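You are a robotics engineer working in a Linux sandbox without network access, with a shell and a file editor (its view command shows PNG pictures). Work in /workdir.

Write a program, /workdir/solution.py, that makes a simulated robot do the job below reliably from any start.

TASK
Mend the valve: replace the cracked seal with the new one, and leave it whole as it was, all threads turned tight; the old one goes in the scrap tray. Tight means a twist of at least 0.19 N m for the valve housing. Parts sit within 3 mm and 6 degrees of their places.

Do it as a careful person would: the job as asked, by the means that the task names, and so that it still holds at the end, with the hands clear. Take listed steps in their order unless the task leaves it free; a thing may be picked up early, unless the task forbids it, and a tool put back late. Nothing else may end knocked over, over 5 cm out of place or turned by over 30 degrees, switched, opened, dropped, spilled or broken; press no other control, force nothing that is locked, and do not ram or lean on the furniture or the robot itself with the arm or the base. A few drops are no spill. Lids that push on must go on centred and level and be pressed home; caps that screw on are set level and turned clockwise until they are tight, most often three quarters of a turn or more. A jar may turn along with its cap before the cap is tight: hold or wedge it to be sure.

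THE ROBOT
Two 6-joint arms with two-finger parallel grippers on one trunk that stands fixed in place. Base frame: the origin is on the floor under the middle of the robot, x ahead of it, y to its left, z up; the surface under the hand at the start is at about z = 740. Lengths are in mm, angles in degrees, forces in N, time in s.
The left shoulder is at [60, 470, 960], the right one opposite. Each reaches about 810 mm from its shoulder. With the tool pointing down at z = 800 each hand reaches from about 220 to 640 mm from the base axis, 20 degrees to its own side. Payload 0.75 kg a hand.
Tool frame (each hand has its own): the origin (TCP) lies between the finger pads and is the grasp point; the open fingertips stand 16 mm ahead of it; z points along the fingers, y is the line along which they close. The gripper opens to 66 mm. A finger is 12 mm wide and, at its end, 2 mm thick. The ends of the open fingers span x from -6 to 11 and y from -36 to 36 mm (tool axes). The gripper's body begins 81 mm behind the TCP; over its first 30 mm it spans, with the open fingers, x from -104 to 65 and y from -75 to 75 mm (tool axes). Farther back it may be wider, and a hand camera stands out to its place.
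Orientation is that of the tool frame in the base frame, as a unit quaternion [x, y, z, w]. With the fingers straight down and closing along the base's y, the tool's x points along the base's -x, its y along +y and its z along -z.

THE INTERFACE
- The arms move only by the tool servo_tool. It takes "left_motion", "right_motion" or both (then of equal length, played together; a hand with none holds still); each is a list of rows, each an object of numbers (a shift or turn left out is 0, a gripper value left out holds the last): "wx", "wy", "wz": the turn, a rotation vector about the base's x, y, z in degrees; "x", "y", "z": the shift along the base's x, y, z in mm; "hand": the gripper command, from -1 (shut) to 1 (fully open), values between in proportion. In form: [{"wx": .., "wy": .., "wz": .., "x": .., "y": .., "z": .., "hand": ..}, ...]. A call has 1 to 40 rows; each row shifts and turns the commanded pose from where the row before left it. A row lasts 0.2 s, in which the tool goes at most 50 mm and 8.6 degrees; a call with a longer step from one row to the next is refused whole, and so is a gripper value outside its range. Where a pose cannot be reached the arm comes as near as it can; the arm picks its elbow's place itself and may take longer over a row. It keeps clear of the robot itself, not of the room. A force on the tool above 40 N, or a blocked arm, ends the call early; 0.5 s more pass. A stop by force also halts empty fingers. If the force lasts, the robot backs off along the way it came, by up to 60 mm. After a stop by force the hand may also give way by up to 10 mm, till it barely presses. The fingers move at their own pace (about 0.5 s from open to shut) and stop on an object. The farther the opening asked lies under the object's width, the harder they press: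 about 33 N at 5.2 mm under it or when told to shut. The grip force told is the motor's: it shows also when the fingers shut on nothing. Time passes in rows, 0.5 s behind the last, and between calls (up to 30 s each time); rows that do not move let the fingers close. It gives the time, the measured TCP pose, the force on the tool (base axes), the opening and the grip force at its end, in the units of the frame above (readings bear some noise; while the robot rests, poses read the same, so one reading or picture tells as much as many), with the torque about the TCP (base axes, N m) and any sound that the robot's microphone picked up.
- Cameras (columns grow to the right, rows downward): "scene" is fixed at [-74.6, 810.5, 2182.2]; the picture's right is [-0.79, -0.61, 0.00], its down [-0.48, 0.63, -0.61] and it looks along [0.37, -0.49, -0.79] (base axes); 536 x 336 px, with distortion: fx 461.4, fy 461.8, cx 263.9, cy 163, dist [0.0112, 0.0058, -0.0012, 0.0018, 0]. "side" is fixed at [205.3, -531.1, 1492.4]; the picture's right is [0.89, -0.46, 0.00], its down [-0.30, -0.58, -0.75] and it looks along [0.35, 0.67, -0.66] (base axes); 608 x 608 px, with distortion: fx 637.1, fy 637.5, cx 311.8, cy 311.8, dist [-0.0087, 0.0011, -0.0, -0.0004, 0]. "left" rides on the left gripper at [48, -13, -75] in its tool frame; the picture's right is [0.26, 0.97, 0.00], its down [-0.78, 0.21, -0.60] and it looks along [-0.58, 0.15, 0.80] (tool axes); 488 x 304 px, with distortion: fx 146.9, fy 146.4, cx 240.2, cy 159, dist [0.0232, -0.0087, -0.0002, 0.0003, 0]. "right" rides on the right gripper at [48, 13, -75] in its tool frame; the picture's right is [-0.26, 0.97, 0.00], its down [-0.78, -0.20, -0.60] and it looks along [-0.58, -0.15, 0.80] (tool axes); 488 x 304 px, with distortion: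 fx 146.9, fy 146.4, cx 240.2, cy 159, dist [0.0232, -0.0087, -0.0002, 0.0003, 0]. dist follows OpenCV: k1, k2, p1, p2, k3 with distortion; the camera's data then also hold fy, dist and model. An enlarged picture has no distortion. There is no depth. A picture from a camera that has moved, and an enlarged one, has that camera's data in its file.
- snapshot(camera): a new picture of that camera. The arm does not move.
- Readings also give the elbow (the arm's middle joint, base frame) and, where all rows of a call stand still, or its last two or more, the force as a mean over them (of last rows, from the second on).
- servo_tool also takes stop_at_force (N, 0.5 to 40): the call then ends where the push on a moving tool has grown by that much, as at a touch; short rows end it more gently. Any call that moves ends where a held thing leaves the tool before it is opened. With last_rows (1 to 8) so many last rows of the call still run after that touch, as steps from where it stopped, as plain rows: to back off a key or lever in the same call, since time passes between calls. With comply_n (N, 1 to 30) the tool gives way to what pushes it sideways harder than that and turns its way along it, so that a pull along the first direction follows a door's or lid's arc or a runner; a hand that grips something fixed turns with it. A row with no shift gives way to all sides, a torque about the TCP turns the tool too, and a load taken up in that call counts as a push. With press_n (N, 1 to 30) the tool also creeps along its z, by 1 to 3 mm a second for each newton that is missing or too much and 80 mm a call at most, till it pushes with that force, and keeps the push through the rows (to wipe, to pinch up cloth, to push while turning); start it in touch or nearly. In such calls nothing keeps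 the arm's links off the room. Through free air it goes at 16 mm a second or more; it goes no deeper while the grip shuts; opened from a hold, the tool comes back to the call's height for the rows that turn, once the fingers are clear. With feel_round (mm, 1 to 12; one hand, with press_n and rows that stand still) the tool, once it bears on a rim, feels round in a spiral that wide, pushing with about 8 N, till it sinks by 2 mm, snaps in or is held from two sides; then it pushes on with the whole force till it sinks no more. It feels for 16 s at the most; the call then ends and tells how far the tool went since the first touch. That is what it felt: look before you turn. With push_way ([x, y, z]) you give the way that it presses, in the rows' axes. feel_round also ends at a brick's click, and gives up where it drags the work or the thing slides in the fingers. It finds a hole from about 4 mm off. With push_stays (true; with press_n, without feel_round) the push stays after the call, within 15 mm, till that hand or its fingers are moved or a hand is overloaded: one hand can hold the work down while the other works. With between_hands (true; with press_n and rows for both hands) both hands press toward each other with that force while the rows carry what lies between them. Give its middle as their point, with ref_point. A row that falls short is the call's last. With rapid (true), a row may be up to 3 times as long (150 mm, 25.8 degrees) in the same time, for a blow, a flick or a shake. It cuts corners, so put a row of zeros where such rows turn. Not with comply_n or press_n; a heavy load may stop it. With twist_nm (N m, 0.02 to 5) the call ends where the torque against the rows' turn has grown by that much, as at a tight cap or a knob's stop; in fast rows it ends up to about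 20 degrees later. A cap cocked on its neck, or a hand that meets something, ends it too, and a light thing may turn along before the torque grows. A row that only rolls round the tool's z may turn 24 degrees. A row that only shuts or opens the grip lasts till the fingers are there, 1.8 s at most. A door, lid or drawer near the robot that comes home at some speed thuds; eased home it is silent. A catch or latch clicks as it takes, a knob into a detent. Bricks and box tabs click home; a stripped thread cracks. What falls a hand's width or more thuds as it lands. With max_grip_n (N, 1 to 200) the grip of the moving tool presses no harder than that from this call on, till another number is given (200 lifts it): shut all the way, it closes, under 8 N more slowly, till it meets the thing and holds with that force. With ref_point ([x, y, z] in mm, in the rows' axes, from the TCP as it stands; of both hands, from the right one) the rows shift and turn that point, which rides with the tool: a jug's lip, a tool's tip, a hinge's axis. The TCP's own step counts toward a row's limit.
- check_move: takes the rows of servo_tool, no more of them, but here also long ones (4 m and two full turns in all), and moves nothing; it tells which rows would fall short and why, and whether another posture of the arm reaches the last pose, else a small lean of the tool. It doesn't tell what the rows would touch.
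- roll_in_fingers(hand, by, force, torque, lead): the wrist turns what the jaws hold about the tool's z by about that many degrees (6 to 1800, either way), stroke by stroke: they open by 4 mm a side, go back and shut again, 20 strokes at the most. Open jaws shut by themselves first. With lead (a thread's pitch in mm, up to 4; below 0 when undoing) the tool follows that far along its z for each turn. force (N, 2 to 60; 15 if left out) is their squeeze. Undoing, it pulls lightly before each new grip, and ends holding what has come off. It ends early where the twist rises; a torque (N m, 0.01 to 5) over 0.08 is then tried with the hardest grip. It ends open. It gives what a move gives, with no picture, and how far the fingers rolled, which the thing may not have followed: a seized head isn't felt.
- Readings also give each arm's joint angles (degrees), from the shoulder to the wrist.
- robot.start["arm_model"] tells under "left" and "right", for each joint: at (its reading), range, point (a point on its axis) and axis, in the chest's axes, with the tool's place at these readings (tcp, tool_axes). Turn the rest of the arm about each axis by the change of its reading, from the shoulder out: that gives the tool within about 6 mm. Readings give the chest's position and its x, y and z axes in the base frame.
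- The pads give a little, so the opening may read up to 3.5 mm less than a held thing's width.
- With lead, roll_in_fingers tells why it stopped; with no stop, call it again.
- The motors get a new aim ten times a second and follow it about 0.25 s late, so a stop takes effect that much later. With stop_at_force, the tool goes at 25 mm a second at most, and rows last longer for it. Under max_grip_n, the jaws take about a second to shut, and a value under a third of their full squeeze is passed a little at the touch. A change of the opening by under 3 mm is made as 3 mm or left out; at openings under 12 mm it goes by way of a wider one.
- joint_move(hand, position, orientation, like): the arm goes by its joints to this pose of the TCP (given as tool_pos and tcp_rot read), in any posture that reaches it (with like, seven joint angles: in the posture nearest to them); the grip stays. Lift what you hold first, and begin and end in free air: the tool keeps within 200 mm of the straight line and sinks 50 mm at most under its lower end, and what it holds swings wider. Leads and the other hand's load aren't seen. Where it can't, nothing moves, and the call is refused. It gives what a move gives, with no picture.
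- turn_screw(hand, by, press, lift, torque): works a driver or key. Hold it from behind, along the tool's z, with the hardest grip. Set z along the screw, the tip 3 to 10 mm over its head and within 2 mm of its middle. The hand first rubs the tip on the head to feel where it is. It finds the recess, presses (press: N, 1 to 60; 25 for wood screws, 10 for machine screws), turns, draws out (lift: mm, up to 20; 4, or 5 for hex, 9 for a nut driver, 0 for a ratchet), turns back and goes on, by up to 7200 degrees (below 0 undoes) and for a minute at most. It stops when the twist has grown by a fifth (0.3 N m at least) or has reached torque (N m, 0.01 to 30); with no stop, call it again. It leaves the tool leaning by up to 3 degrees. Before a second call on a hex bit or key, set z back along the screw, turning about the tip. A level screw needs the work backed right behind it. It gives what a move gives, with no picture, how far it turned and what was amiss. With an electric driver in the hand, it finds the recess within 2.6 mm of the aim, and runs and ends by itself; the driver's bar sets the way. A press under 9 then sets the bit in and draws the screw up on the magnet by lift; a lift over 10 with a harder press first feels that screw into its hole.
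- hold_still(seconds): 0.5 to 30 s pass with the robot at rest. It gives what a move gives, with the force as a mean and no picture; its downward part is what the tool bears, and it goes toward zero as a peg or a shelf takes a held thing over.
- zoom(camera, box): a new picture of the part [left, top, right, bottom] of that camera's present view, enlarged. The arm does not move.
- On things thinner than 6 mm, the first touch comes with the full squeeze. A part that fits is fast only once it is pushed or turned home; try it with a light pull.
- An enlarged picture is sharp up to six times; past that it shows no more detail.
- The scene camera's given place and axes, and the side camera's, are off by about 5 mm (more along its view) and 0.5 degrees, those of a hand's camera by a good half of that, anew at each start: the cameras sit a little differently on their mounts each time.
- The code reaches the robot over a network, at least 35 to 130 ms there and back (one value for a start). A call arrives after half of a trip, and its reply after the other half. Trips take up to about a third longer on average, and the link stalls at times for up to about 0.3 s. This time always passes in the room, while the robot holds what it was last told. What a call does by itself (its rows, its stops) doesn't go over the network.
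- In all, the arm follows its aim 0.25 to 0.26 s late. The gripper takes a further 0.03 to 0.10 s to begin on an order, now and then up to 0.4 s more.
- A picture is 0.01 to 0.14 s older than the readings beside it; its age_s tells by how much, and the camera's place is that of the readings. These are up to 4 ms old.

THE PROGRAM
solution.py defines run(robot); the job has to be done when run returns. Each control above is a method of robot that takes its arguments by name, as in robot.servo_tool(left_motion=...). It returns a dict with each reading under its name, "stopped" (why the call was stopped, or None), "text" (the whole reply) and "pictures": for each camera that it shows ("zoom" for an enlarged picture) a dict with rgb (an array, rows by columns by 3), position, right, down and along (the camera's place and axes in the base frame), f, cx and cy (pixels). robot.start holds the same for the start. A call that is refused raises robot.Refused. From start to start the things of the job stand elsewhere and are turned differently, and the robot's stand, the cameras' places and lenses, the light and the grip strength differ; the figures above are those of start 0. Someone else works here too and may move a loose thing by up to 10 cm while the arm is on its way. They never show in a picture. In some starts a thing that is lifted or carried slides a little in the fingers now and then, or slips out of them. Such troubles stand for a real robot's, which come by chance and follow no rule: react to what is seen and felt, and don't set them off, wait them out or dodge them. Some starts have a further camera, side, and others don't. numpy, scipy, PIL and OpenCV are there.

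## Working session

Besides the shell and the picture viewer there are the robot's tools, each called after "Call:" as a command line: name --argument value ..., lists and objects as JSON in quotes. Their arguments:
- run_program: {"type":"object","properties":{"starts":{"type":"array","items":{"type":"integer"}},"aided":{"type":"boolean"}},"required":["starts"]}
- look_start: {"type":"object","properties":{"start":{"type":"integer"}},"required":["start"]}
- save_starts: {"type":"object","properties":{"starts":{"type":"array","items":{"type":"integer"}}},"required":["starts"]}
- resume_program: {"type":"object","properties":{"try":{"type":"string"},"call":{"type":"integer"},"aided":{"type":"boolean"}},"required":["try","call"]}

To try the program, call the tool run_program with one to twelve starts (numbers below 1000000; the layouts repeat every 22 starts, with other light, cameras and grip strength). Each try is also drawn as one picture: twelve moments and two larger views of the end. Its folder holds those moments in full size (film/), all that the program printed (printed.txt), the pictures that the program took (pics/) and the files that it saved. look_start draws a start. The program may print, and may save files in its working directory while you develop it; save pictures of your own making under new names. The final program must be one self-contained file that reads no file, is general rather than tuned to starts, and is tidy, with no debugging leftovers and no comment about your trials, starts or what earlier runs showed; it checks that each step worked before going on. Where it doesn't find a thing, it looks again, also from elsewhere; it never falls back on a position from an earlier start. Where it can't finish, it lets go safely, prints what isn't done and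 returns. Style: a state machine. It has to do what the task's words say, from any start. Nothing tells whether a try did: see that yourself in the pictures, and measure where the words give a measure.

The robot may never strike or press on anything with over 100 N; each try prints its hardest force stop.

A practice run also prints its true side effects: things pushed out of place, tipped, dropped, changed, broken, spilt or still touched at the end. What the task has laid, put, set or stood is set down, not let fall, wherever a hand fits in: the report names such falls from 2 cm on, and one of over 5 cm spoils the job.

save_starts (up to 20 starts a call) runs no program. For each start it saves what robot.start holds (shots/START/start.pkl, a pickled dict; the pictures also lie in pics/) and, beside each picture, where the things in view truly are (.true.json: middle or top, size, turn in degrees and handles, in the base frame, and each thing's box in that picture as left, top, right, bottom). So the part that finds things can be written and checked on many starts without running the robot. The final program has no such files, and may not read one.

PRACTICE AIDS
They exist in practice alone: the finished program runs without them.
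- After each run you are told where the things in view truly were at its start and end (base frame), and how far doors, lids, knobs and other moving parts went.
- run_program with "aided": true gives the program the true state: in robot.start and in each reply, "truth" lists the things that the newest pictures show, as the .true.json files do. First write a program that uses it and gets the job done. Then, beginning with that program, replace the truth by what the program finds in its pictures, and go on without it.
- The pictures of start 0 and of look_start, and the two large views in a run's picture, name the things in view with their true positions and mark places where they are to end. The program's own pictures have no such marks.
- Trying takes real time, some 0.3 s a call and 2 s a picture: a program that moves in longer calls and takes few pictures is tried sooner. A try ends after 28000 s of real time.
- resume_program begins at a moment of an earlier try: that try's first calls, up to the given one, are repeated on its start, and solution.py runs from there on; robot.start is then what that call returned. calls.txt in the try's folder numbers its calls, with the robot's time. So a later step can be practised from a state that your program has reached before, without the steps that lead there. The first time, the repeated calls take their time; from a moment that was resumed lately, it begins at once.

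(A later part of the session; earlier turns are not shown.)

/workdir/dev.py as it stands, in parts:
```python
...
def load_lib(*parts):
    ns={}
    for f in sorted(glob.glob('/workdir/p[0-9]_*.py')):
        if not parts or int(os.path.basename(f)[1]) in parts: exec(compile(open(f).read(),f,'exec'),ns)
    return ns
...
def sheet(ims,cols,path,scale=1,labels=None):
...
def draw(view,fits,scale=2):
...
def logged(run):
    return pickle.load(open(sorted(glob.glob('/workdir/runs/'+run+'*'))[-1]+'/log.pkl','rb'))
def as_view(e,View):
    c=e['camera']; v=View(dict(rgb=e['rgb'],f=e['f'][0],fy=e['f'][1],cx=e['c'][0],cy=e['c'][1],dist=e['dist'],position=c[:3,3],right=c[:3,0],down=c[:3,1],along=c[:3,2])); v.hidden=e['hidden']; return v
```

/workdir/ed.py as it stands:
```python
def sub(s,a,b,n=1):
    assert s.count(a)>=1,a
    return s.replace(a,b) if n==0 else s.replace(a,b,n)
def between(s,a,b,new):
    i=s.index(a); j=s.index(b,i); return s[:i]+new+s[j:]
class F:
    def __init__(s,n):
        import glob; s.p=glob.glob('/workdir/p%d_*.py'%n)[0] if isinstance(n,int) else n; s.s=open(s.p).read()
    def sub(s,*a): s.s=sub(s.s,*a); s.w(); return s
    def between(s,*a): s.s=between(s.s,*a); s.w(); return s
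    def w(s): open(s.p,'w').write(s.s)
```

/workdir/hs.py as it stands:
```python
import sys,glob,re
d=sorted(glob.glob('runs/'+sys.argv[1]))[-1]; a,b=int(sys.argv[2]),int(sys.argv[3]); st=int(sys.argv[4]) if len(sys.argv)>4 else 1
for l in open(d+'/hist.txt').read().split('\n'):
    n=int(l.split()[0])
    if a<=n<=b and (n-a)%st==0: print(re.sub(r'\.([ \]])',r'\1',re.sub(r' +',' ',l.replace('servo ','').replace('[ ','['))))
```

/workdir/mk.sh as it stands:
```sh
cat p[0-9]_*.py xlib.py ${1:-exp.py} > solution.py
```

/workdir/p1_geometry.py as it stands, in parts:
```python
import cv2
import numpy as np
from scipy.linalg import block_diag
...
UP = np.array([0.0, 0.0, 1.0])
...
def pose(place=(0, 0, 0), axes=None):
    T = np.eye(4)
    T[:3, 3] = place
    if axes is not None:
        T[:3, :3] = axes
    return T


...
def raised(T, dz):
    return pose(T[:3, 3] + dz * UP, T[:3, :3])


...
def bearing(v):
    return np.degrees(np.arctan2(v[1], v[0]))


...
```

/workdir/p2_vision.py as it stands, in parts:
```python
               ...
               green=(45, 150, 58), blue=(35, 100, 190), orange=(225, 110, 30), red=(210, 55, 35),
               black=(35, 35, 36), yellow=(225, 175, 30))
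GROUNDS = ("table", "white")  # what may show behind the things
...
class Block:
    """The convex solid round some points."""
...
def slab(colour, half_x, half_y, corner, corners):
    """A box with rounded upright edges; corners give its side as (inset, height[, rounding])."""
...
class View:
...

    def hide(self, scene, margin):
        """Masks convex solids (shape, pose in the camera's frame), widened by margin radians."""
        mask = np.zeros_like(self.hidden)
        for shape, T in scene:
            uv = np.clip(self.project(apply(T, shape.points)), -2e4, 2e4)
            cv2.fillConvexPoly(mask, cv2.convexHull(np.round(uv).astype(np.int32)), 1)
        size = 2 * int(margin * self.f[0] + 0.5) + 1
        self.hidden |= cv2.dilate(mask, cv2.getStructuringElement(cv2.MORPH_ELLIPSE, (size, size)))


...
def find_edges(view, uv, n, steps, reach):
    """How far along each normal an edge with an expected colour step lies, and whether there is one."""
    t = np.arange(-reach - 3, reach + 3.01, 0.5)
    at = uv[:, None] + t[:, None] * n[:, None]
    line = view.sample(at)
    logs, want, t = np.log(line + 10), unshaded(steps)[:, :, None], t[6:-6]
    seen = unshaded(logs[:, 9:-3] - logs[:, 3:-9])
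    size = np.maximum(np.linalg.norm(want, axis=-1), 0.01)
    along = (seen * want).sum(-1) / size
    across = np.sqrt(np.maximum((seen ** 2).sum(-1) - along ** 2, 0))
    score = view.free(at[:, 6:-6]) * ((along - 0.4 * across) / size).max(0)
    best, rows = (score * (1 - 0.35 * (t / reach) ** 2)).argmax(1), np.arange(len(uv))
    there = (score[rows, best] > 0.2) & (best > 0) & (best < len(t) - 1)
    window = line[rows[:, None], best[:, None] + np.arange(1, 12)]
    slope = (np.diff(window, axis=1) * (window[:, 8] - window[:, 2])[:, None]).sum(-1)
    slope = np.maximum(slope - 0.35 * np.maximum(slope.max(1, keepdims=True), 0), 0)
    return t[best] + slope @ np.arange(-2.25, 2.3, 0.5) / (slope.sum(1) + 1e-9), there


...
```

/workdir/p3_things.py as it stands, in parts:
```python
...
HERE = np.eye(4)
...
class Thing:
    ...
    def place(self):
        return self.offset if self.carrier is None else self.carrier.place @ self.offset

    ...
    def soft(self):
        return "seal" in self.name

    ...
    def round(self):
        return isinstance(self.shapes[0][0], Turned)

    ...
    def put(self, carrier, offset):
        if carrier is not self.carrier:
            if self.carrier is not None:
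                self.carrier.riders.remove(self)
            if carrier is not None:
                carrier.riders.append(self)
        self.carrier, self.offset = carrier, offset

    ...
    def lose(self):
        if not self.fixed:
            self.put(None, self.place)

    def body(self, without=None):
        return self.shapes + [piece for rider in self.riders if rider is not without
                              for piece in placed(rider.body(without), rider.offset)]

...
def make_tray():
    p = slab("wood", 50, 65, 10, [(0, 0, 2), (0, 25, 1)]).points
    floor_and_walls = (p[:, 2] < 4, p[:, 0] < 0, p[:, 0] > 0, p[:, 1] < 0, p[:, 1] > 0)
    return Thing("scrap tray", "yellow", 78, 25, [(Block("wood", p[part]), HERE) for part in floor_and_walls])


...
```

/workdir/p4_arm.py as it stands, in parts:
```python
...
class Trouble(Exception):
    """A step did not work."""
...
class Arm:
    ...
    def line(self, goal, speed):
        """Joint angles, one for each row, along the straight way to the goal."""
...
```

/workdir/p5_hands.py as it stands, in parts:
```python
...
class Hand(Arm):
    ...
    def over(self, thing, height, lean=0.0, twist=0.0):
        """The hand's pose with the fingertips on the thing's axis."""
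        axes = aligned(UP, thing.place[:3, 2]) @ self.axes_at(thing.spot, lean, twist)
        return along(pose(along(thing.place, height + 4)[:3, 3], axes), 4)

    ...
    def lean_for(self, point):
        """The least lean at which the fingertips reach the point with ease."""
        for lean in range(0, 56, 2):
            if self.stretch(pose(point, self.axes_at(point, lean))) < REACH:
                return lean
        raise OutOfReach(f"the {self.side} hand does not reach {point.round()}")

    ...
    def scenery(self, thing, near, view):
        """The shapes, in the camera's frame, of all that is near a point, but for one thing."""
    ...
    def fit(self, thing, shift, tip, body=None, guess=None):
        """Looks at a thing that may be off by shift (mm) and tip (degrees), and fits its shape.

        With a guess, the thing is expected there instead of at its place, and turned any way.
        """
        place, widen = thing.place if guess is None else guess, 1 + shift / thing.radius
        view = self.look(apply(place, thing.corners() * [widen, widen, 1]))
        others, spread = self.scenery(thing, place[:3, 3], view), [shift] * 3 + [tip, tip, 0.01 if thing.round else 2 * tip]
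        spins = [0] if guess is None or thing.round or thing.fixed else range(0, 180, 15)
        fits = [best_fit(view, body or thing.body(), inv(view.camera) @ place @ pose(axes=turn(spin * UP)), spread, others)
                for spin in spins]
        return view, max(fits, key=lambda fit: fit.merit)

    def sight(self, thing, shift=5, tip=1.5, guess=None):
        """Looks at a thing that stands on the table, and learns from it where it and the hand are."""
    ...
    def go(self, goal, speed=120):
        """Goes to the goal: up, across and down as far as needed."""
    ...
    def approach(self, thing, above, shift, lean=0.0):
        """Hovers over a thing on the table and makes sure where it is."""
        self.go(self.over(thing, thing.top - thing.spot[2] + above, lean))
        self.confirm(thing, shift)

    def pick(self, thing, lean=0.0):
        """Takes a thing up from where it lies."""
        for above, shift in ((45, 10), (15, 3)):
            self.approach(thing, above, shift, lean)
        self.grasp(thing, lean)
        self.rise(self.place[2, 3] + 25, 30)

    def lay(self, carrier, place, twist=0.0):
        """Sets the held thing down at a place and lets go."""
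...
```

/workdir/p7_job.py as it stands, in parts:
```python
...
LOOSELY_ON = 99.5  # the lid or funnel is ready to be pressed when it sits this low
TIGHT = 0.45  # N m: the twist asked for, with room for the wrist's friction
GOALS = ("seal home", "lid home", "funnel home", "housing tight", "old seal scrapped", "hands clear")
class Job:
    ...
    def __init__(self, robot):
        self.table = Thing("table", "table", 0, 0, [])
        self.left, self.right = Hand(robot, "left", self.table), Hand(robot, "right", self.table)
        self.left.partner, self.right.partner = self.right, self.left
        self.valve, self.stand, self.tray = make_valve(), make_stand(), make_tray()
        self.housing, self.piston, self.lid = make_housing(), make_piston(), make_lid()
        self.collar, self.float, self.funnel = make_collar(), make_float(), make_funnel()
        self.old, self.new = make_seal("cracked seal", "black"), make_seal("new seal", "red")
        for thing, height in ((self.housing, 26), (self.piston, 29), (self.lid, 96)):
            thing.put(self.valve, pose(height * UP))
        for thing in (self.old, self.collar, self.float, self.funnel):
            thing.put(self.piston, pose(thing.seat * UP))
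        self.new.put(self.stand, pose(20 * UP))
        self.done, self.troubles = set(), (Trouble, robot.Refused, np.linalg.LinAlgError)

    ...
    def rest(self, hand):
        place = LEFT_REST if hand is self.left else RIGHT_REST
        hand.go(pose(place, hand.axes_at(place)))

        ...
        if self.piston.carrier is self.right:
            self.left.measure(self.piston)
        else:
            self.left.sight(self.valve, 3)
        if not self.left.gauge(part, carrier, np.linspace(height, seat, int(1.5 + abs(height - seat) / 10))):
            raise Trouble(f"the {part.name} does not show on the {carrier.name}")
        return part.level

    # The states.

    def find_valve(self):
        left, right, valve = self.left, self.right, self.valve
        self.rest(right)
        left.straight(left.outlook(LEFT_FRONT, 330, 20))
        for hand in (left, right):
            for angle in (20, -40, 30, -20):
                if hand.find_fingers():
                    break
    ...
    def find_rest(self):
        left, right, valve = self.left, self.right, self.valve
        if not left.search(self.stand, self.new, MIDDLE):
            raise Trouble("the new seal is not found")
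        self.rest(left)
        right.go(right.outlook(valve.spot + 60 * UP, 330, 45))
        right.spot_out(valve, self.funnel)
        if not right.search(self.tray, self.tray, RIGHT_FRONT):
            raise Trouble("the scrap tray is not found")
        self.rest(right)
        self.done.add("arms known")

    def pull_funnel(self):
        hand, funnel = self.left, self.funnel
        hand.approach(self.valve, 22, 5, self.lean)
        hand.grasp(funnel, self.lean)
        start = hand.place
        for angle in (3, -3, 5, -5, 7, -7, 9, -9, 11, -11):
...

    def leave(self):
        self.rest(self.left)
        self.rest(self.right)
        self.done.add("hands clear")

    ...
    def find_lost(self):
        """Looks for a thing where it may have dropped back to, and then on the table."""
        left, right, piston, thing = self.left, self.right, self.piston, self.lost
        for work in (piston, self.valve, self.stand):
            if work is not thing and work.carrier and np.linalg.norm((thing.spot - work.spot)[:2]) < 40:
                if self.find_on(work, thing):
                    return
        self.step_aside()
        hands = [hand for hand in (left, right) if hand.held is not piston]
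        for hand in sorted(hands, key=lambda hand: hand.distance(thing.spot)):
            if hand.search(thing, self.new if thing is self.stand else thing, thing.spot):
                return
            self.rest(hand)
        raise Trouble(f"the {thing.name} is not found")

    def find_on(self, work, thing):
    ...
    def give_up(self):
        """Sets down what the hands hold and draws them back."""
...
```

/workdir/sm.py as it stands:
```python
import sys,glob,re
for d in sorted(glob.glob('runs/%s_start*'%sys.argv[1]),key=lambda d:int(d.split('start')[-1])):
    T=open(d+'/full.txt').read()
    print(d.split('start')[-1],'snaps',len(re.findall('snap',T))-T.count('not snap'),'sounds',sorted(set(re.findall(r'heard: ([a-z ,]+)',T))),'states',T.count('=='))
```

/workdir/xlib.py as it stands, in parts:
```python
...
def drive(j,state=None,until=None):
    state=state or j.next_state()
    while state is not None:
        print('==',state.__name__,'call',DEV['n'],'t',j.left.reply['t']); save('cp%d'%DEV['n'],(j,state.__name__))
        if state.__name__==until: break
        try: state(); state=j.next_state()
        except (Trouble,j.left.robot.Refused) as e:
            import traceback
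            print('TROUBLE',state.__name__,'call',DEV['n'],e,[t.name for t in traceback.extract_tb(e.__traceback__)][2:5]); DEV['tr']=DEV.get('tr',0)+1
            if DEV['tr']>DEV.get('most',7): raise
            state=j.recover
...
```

View /workdir/pics/a.png

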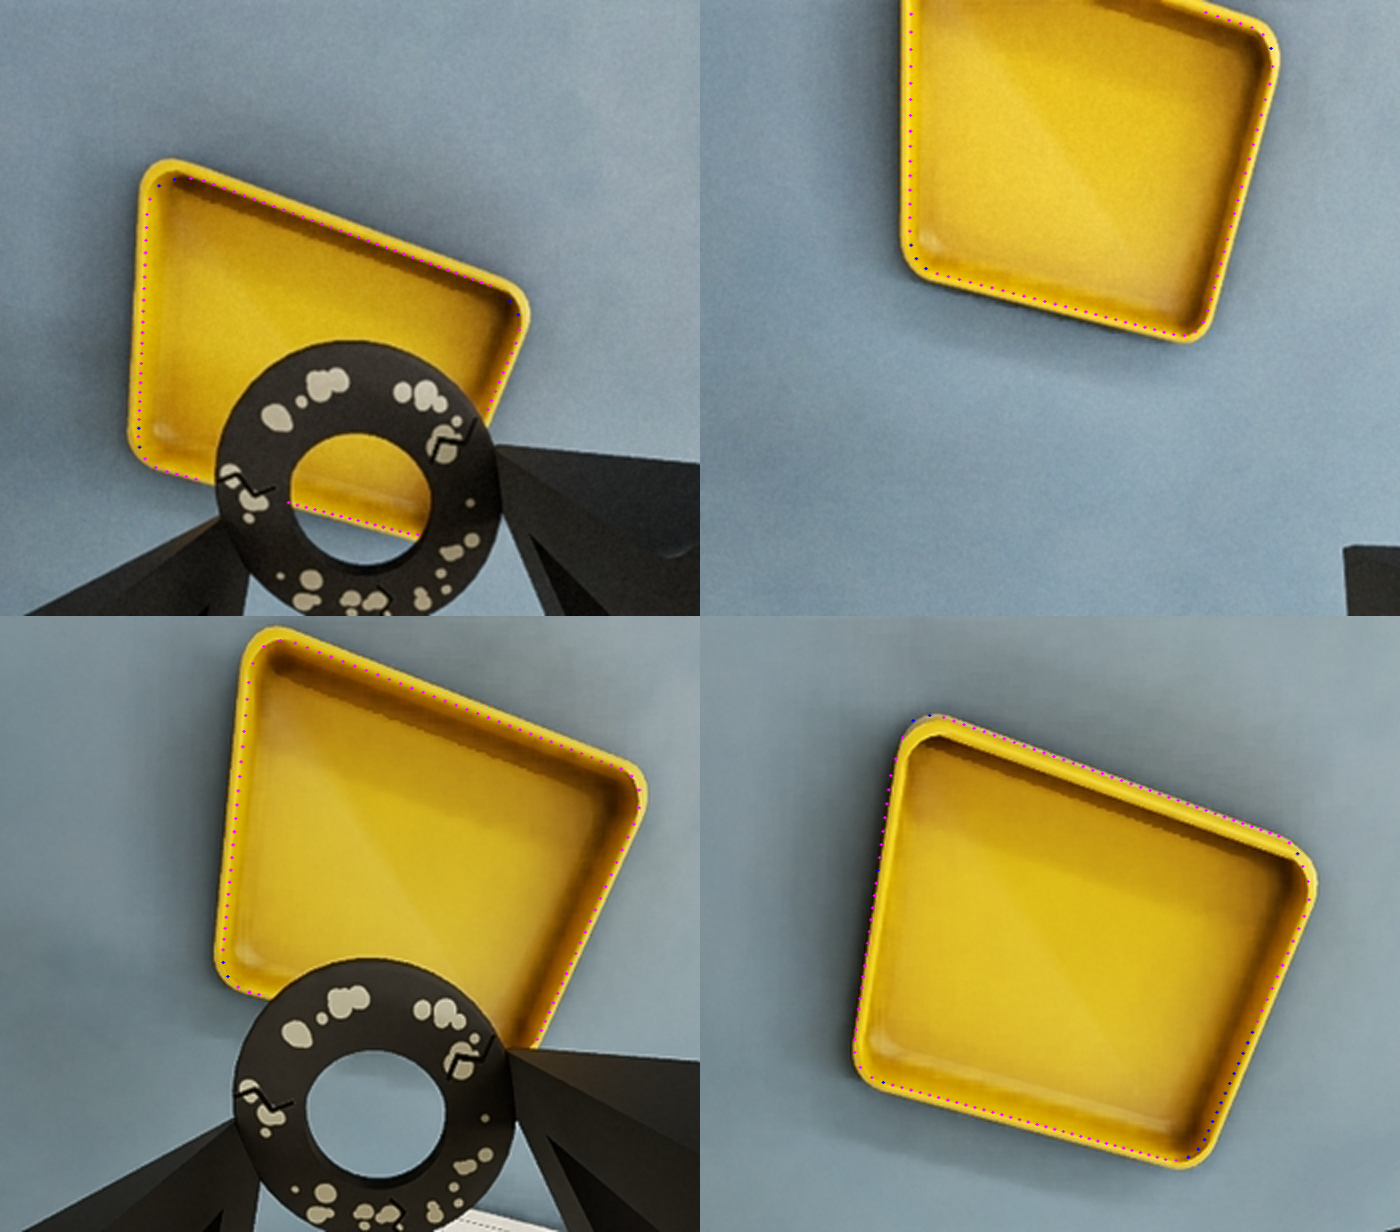

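```bash
cd /workdir && cat > an31.py <<'E'
from dev import *
import re
def lib(share):
    ns={}
    for f in sorted(glob.glob('/workdir/p[1-3]_*.py')):
        s=open(f).read()
        if share:
            s=s.replace('np.log(line + 10)','np.log(np.maximum(line, %g * line.max(-1, keepdims=True)) + 10)'%share)
        exec(compile(s,f,'exec'),ns)
    return ns
libs=[lib(s) for s in (0,0.15,0.25,0.35)]
mk={'scrap tray':lambda n:n['make_tray'](),'collar':lambda n:n['make_collar'](),'float':lambda n:n['make_float'](),'funnel':lambda n:n['make_funnel'](),'new seal':lambda n:n['make_seal']('new seal','red'),'lid':lambda n:n['make_lid']()}
res={}
for r in sorted(glob.glob('runs/085_start4*')):
    seen={}
    for e in pickle.load(open(r+'/log.pkl','rb')):
        name=e['tag'][2:-5]
        if name not in mk or float(e['tag'][-4:])<0.7: continue
        seen[name]=seen.get(name,0)+1
        if seen[name]>3: continue
        out=[]
        for n in libs:
            f=n['Fit'](as_view(e,n['View']),mk[name](n).body(),e['T'],[8,8,8,3,3,3] if 'tray' in name else [3,3,3,3,3,.01])
            d=np.linalg.norm(f.T[:3,3])-np.linalg.norm(e['T'][:3,3])
            out.append((d,f.share))
        res.setdefault(name,[]).append(out)
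for k,v in res.items():
    v=np.array(v); dd=v[:,:,0]-v[:,:1,0]
    print(k,len(v),'depth change mean',dd.mean(0),'sd',dd.std(0),'share',v[:,:,1].mean(0))
print(np.array(res['scrap tray'])[:,:,0].round(1).T)
E
python3 an31.py
```

```text
scrap tray 18 depth change mean [  0.    -8.87 -11.05 -12.06] sd [0.   3.77 4.66 4.54] share [0.86 0.87 0.86 0.87]
funnel 30 depth change mean [ 0.   -0.    0.01  0.01] sd [0.   0.   0.04 0.03] share [0.83 0.83 0.83 0.84]
lid 30 depth change mean [ 0. -0.  0. -0.] sd [0. 0. 0. 0.] share [0.79 0.79 0.79 0.79]
float 30 depth change mean [ 0.   -0.   -0.01 -0.03] sd [0.   0.01 0.03 0.07] share [0.84 0.83 0.83 0.82]
collar 30 depth change mean [ 0.   -0.02 -0.05 -0.09] sd [0.   0.03 0.07 0.11] share [0.86 0.87 0.87 0.84]
new seal 28 depth change mean [ 0.    0.    0.03 -0.23] sd [0.   0.03 0.17 0.62] share [0.79 0.74 0.66 0.52]
[[ -1.1   0.1  -2.9  -0.1  -1.7   5.3  -0.1  -0.3  -0.5  -0.    0.   -0.1   0.1  -0.3   0.    0.3   3.2  -0.3]
 [-14.7  -8.4 -13.7  -9.6 -12.8  -8.5  -9.4  -2.1  -7.1  -8.2 -10.1  -6.6 -12.4  -7.2 -14.3  -8.   -5.6   0.3]
 [-18.5 -10.4 -19.5 -11.  -18.3  -9.5 -10.4  -5.9  -8.6  -8.1 -14.2  -6.7 -14.9  -8.7 -16.9  -9.5  -6.8   0.4]
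 [-14.8 -10.8 -20.4 -11.1 -22.2  -9.8 -10.6  -6.6 -10.5  -8.3 -17.6  -8.6 -17.3  -8.9 -16.8  -9.6  -8.7  -2.8]]
```

```bash
cd /workdir && python3 - <<'E'
from ed import *
f=F(2)
f.sub('yellow=(225, 175, 30))','yellow=(225, 175, 68))')
f.sub('''    def hide(self, scene, margin):''','''    def pale(self):
        """Takes the deepest saturation out, since an empty colour channel draws the edges inward."""
        self.soft = np.maximum(self.soft, 0.3 * self.soft.max(-1, keepdims=True))

    def hide(self, scene, margin):''')
f=F(3)
f.sub('p = slab("wood", 50, 65, 10','p = slab("yellow", 50, 65, 10')
f.sub('[(Block("wood", p[part]), HERE)','[(Block("yellow", p[part]), HERE)')
f=F(5)
f.sub('''        others, spread = self.scenery(thing, place[:3, 3], view), [shift]''','''        if thing.colour == "yellow":
            view.pale()
        others, spread = self.scenery(thing, place[:3, 3], view), [shift]''')
f=F(7)
f.between('''        self.rest(left)
        if not hand.held:
            hand.pick(seal, max''','    def leave(self):','''        self.rest(left)
        lean = max(hand.lean_for(point + 45 * UP) for point in (tray.spot, seal.spot))
        if not hand.held:
            for above, shift in ((120, 25), (70, 6)):
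                hand.approach(tray, above, shift, hand.lean_for(tray.spot + (tray.height + above) * UP))
            hand.pick(seal, lean)
        hand.approach(tray, 18, 6, lean)
        twist = (bearing(tray.place[:3, 0]) - bearing(tray.spot - hand.shoulder) + 90) % 180 - 90
        hand.lay(tray, raised(tray.place, TRAY_FLOOR + 3), twist)
        if not self.look_in_tray():
            raise Trouble("the cracked seal does not show in the tray")

''')
f.sub('''    # The states.
''','''    def look_in_tray(self):
        """Tells whether the old seal lies flat in the tray."""
        hand, tray, seal = self.right, self.tray, self.old
        hand.go(hand.over(tray, 80, hand.lean_for(tray.spot + 80 * UP)))
        seal.put(tray, pose(TRAY_FLOOR * UP))
        if hand.sight(seal, 40) and (np.abs(seal.offset[:2, 3]) < [32, 47]).all():
            self.done.add("old seal scrapped")
        else:
            seal.lose()
        return seal.carrier is tray

    # The states.
''')
f.sub('''                if self.find_on(work, thing):
                    return
''','''                if self.find_on(work, thing):
                    return
        if thing is self.old and np.linalg.norm((thing.spot - self.tray.spot)[:2]) < 130 and self.look_in_tray():
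            return
''')
f.sub('''TIGHT = 0.45''','''TRAY_FLOOR = 4
TIGHT = 0.45''')
E
cat > an30.py <<'E'
from dev import *
n=load_lib(1,2,3)
ims=[]
for r,i in (('085_start41',71),('085_start41',7),('085_start45',70),('085_start45',7)):
    e=pickle.load(open('runs/%s/log.pkl'%r,'rb'))[i]
    v=as_view(e,n['View']); v.pale()
    f=n['best_fit'](v,n['make_tray']().body(),e['T'],[20,20,20,4,4,8])
    ims.append(draw(v,f)[:,120:820]); print(f.share,f.count,np.linalg.norm(f.T[:3,3])-np.linalg.norm(e['T'][:3,3]))
sheet(ims,2,'pics/a.png',.8,['']*4)
E
python3 an30.py
```

```text
0.7528089887640449 67 -11.235579336368005
0.9027777777777778 65 -19.623949556077775
0.7610619469026548 86 -8.240458872639039
0.9166666666666666 121 -7.071366867443771
```

View /workdir/pics/a.png

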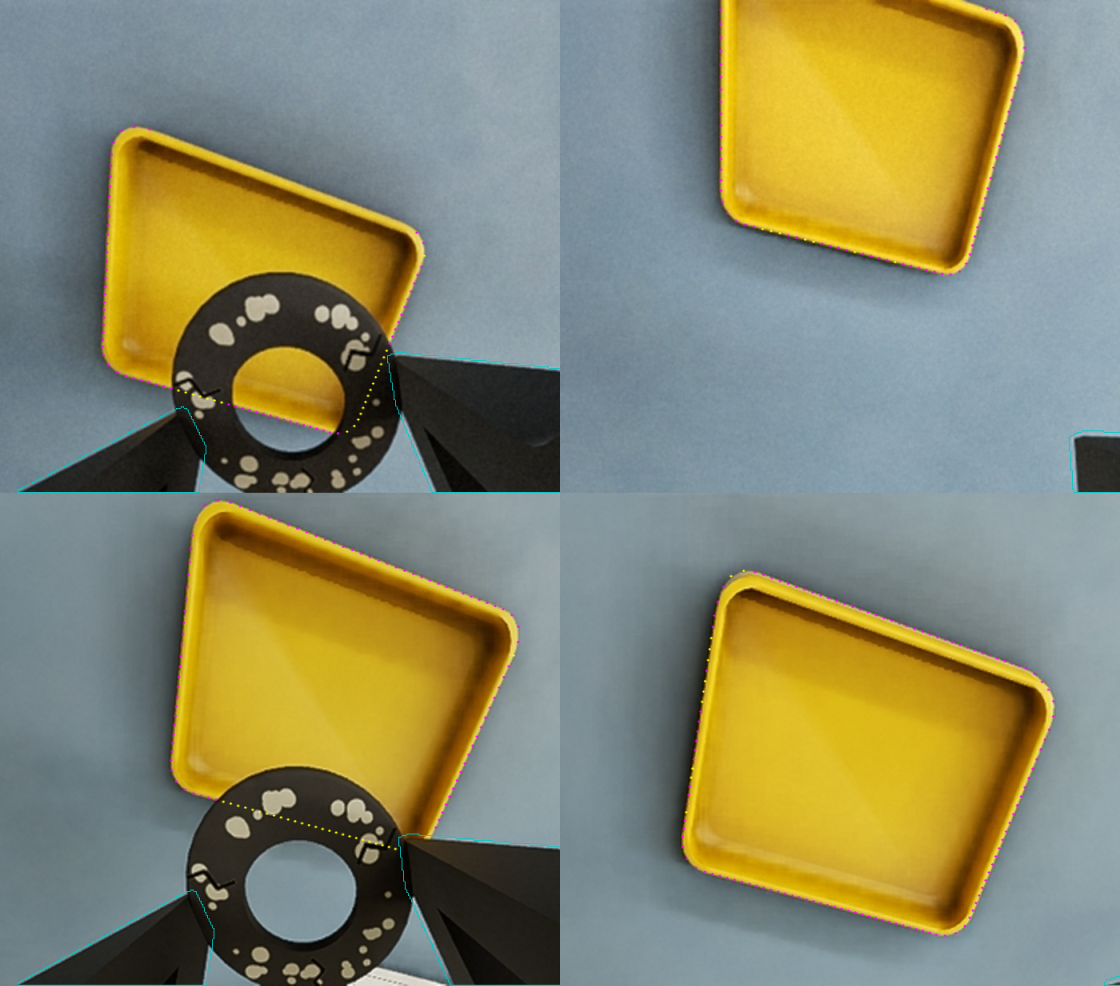

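```bash
cd /workdir && sed -n '/== lift_stack/,/== hand_over/p' runs/085_start43/full.txt | cut -c1-140; python3 hs.py 085_start43 58 94 | cut -d'|' -f1 | paste - - | cut -c1-130; sed -n '/== strip call 1[2-4]/,/== pass_old/p' runs/085_start49/full.txt | grep -v "^   #" | cut -c1-140; python3 sm.py 085 | tail -14
```

```text
== lift_stack call 48 t 138.0
   #12 l valve 0.95 n272 [-0.1 -0.2  0.  -0.3  0. ] err [12.8  1.2  0. ] tilt 0.3/0
   close piston at [ 0.5  0.8 88.5] -> [ 0.3  0.3 88.8] w 22.8 F [-6.5  3.8 -2.1] [-4.6  1.2 -0.5]
   ! call 66 servo_tool ['heard: pop']  
   ! call 67 servo_tool  stopped in row 1 (left hand): the held thing left the tool; the commanded pose is now the  
TROUBLE lift_stack call 67 the piston has slipped out of the left hand ['logged_shove', 'shove', 'press']
== recover call 67 t 170.1
== find_lost call 73 t 179.0
   #13 l valve 0.54 n189 [ 0.1  0.1  0.8  0.3 -1.7] err [11.1  0.8  0.7] tilt 1.8/0
   gauge piston True 29.7 err [13.9  0.   0.7] tilt 0.0/1
== lift_stack call 76 t 181.0
   #14 l valve 0.83 n247 [ 0.   0.2  0.8 -0.2  0.2] err [13.1  1.5  0.8] tilt 0.3/0
   close piston at [ 0.8  0.1 90.2] -> [ 0.9  0.1 90.2] w 22.8 F [-8.2  3.8 -2.6] [ 6.9 -3.2  1.8]
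   shove 6 calls, short -0.2 F [ 3.8 -0.7 -1.5] work moved [0. 0. 0.]
   ! call 92 servo_tool  stopped in row 11 (left hand): the held thing left the tool; the commanded pose is now the 
TROUBLE lift_stack call 92 the piston has slipped out of the left hand ['slide', 'move', 'follow']
== recover call 92 t 207.2
== find_lost call 98 t 216.0
   #15 l valve 0.55 n194 [-0.  -0.4 -0.5 -0.1  0. ] err [12.8  0.8 -0.5] tilt 0.1/0
   gauge piston True 29.1 err [11.9  1.   0.1] tilt 0.0/0
== lift_stack call 101 t 218.0
   #16 l valve 0.92 n262 [-0.  -0.2  0.3  0.1  0. ] err [12.9  0.7  0.3] tilt 0.1/0
   close piston at [-0.7 -0.1 90.4] -> [-0.7  0.1 90.6] w 22.8 F [-11.8   6.2  -3.6] [ 0.  -0.8  0.1]
   shove 6 calls, short 0.4 F [13.2 -7.5  1.5] work moved [0. 0. 0.]
== hand_over call 115 t 243.9
58 t158.7 [523.6 216 139.6] F[4 -2 1] w40.0 	59 t160.7 [523.2 217 133.3] F[-6 4 -2] w40.0 
60 t163.1 [523 216.5 133.6] F[-5 1 -0] w22.8 	61 t164.1 [522.3 217.4 135.1] F[1 -0 -5] w22.8 
62 t165.1 [522.3 217.2 135.5] F[9 -5 -4] w22.8 	63 t166.1 [523.3 216.6 137.8] F[19 -10 -3] w22.8 
64 t167.1 [522.5 217 138.7] F[-7 4 -16] w22.8 	65 t168.1 [522.5 216.9 139 ] F[-2 2 -14] w22.8 
66 t169.1 [526.1 214.6 150.5] F[-1 1 -6] w24.0 	67 t170.1 [526.5 213.3 154 ] F[3 -1 1] w0.0 
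68 t171.4 [526.3 213.1 153.9] F[4 -2 1] w30.0 	69 t173.6 [526.3 212.1 167.1] F[15 -7 2] w30.0 
70 t174.9 [526 212.6 166.6] F[5 -3 -2] w66.0 	71 t176.1 [525.9 212.6 166.7] F[5 -2 -2] w66.0 
72 t177.8 [525.6 212.7 166.9] F[5 -2 -1] w66.0 	73 t179.0 [525.6 212.7 167.1] F[4 -2 -2] w66.0 
74 t181.0 [524.2 214.6 161.2] F[-7 3 -2] w66.0 	77 t183.9 [522.3 215.1 175.5] F[3 -1 -2] w66.0 
79 t185.6 [522 215.3 175.8] F[7 -4 -0] w40.0 	80 t188.6 [523.1 217.2 143.6] F[-2 2 -2] w40.0 
81 t190.2 [522.6 215.1 141.8] F[-2 1 -1] w40.0 	82 t191.6 [522.6 215.7 141.7] F[8 -4 1] w40.0 
83 t193.0 [522.8 215.7 141.9] F[-3 2 -0] w40.0 	84 t195.2 [523.2 216.7 136.1] F[-8 4 -3] w40.0 
85 t197.6 [523.3 216.7 136.1] F[7 -3 2] w22.8 	86 t198.6 [523.1 216.7 137.1] F[-2 0 -8] w22.8 
87 t199.6 [523.8 217.2 139.7] F[8 -4 -7] w22.8 	88 t200.6 [523.6 216.5 142.6] F[-2 1 -9] w22.8 
89 t201.6 [524.2 216.6 146.7] F[0 -0 -9] w22.8 	90 t202.6 [523.6 216.5 150.2] F[0 -1 -8] w22.8 
91 t203.6 [523.5 216.9 151.3] F[4 -1 -2] w22.8 	92 t207.2 [524.3 216.8 188 ] F[5 -1 4] w0.0 
93 t208.6 [524.4 217 187.8] F[4 -2 1] w30.0 	94 t210.6 [524.6 217 201.2] F[13 -6 2] w30.0 
== strip call 120 t 318.6
   close collar at [ 0.6 -1.6  7.6] -> [ 1.  -1.5  7.6] w 32.5 F [ 5.5 -7.5  0.8] [ 7.  -8.3  2.5]
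== park call 130 t 353.9
== strip call 140 t 381.5
   close cracked seal at [-0.5  0.8  0.4] -> [-0.4  1.   1. ] w 48.4 F [-6.6  8.5 -2.3] [ 4.8 -4.8  3. ]
   ! call 153 servo_tool  stopped in row 2 (left hand): the held thing left the tool; the commanded pose is now the  
TROUBLE strip call 153 the cracked seal has slipped out of the left hand ['logged_shove', 'shove', 'press']
== recover call 153 t 414.9
== find_lost call 156 t 420.6
   gauge cracked seal True 22.1 err [-1.4 -4.2 -1.4] tilt 1.7/11
== strip call 159 t 422.8
   close cracked seal at [-0.5  1.1 -3.1] -> [-0.2  0.9 -3.1] w 48.6 F [-3.1  5.2 -2.6] [ 1.  -0.9 -1.6]
   ! call 192 servo_tool  stopped in row 2 (left hand): the held thing left the tool; the commanded pose is now the  
TROUBLE strip call 192 the cracked seal has slipped out of the left hand ['logged_shove', 'shove', 'press']
== recover call 192 t 469.2
== find_lost call 195 t 473.4
   gauge cracked seal True 76.4 err [-0.7 -4.6  1.5] tilt 3.3/13
== strip call 199 t 475.6
   close cracked seal at [ 0.6 -0.4 -3.8] -> [ 0.7 -0.6 -3.9] w 48.6 F [ 6.5 -8.4  3. ] [  8.3 -10.1   4.7]
   shove 15 calls, short -63.7 F [ 3.9 -5.7  3.3] work moved [  0.2  -2.  -15.4]
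== pass_old_seal call 223 t 510.0
40 snaps 2 sounds ['pop', 'snap', 'thud'] states 48
41 snaps 2 sounds ['pop', 'snap'] states 48
42 snaps 2 sounds ['pop', 'snap', 'thud'] states 48
43 snaps 2 sounds ['pop', 'snap'] states 48
44 snaps 2 sounds ['pop', 'snap'] states 28
45 snaps 2 sounds ['pop', 'snap'] states 48
46 snaps 2 sounds ['pop', 'snap'] states 48
47 snaps 2 sounds ['pop', 'snap'] states 48
48 snaps 2 sounds ['pop', 'snap'] states 48
49 snaps 2 sounds ['pop', 'snap'] states 33
50 snaps 2 sounds ['pop', 'snap'] states 48
51 snaps 2 sounds ['pop', 'snap'] states 48
```

```bash
cd /workdir && python3 - <<'E'
from ed import *
F('xlib.py').sub("if DEV['tr']>DEV.get('most',7): raise","if DEV['tr']>DEV.get('most',8):\n                print('== give_up'); j.give_up(); raise")
F(1).sub('import cv2\n','from collections import Counter\n\nimport cv2\n')
E
sh mk.sh; python3 -c "import solution"
```

```text
(no output)
```

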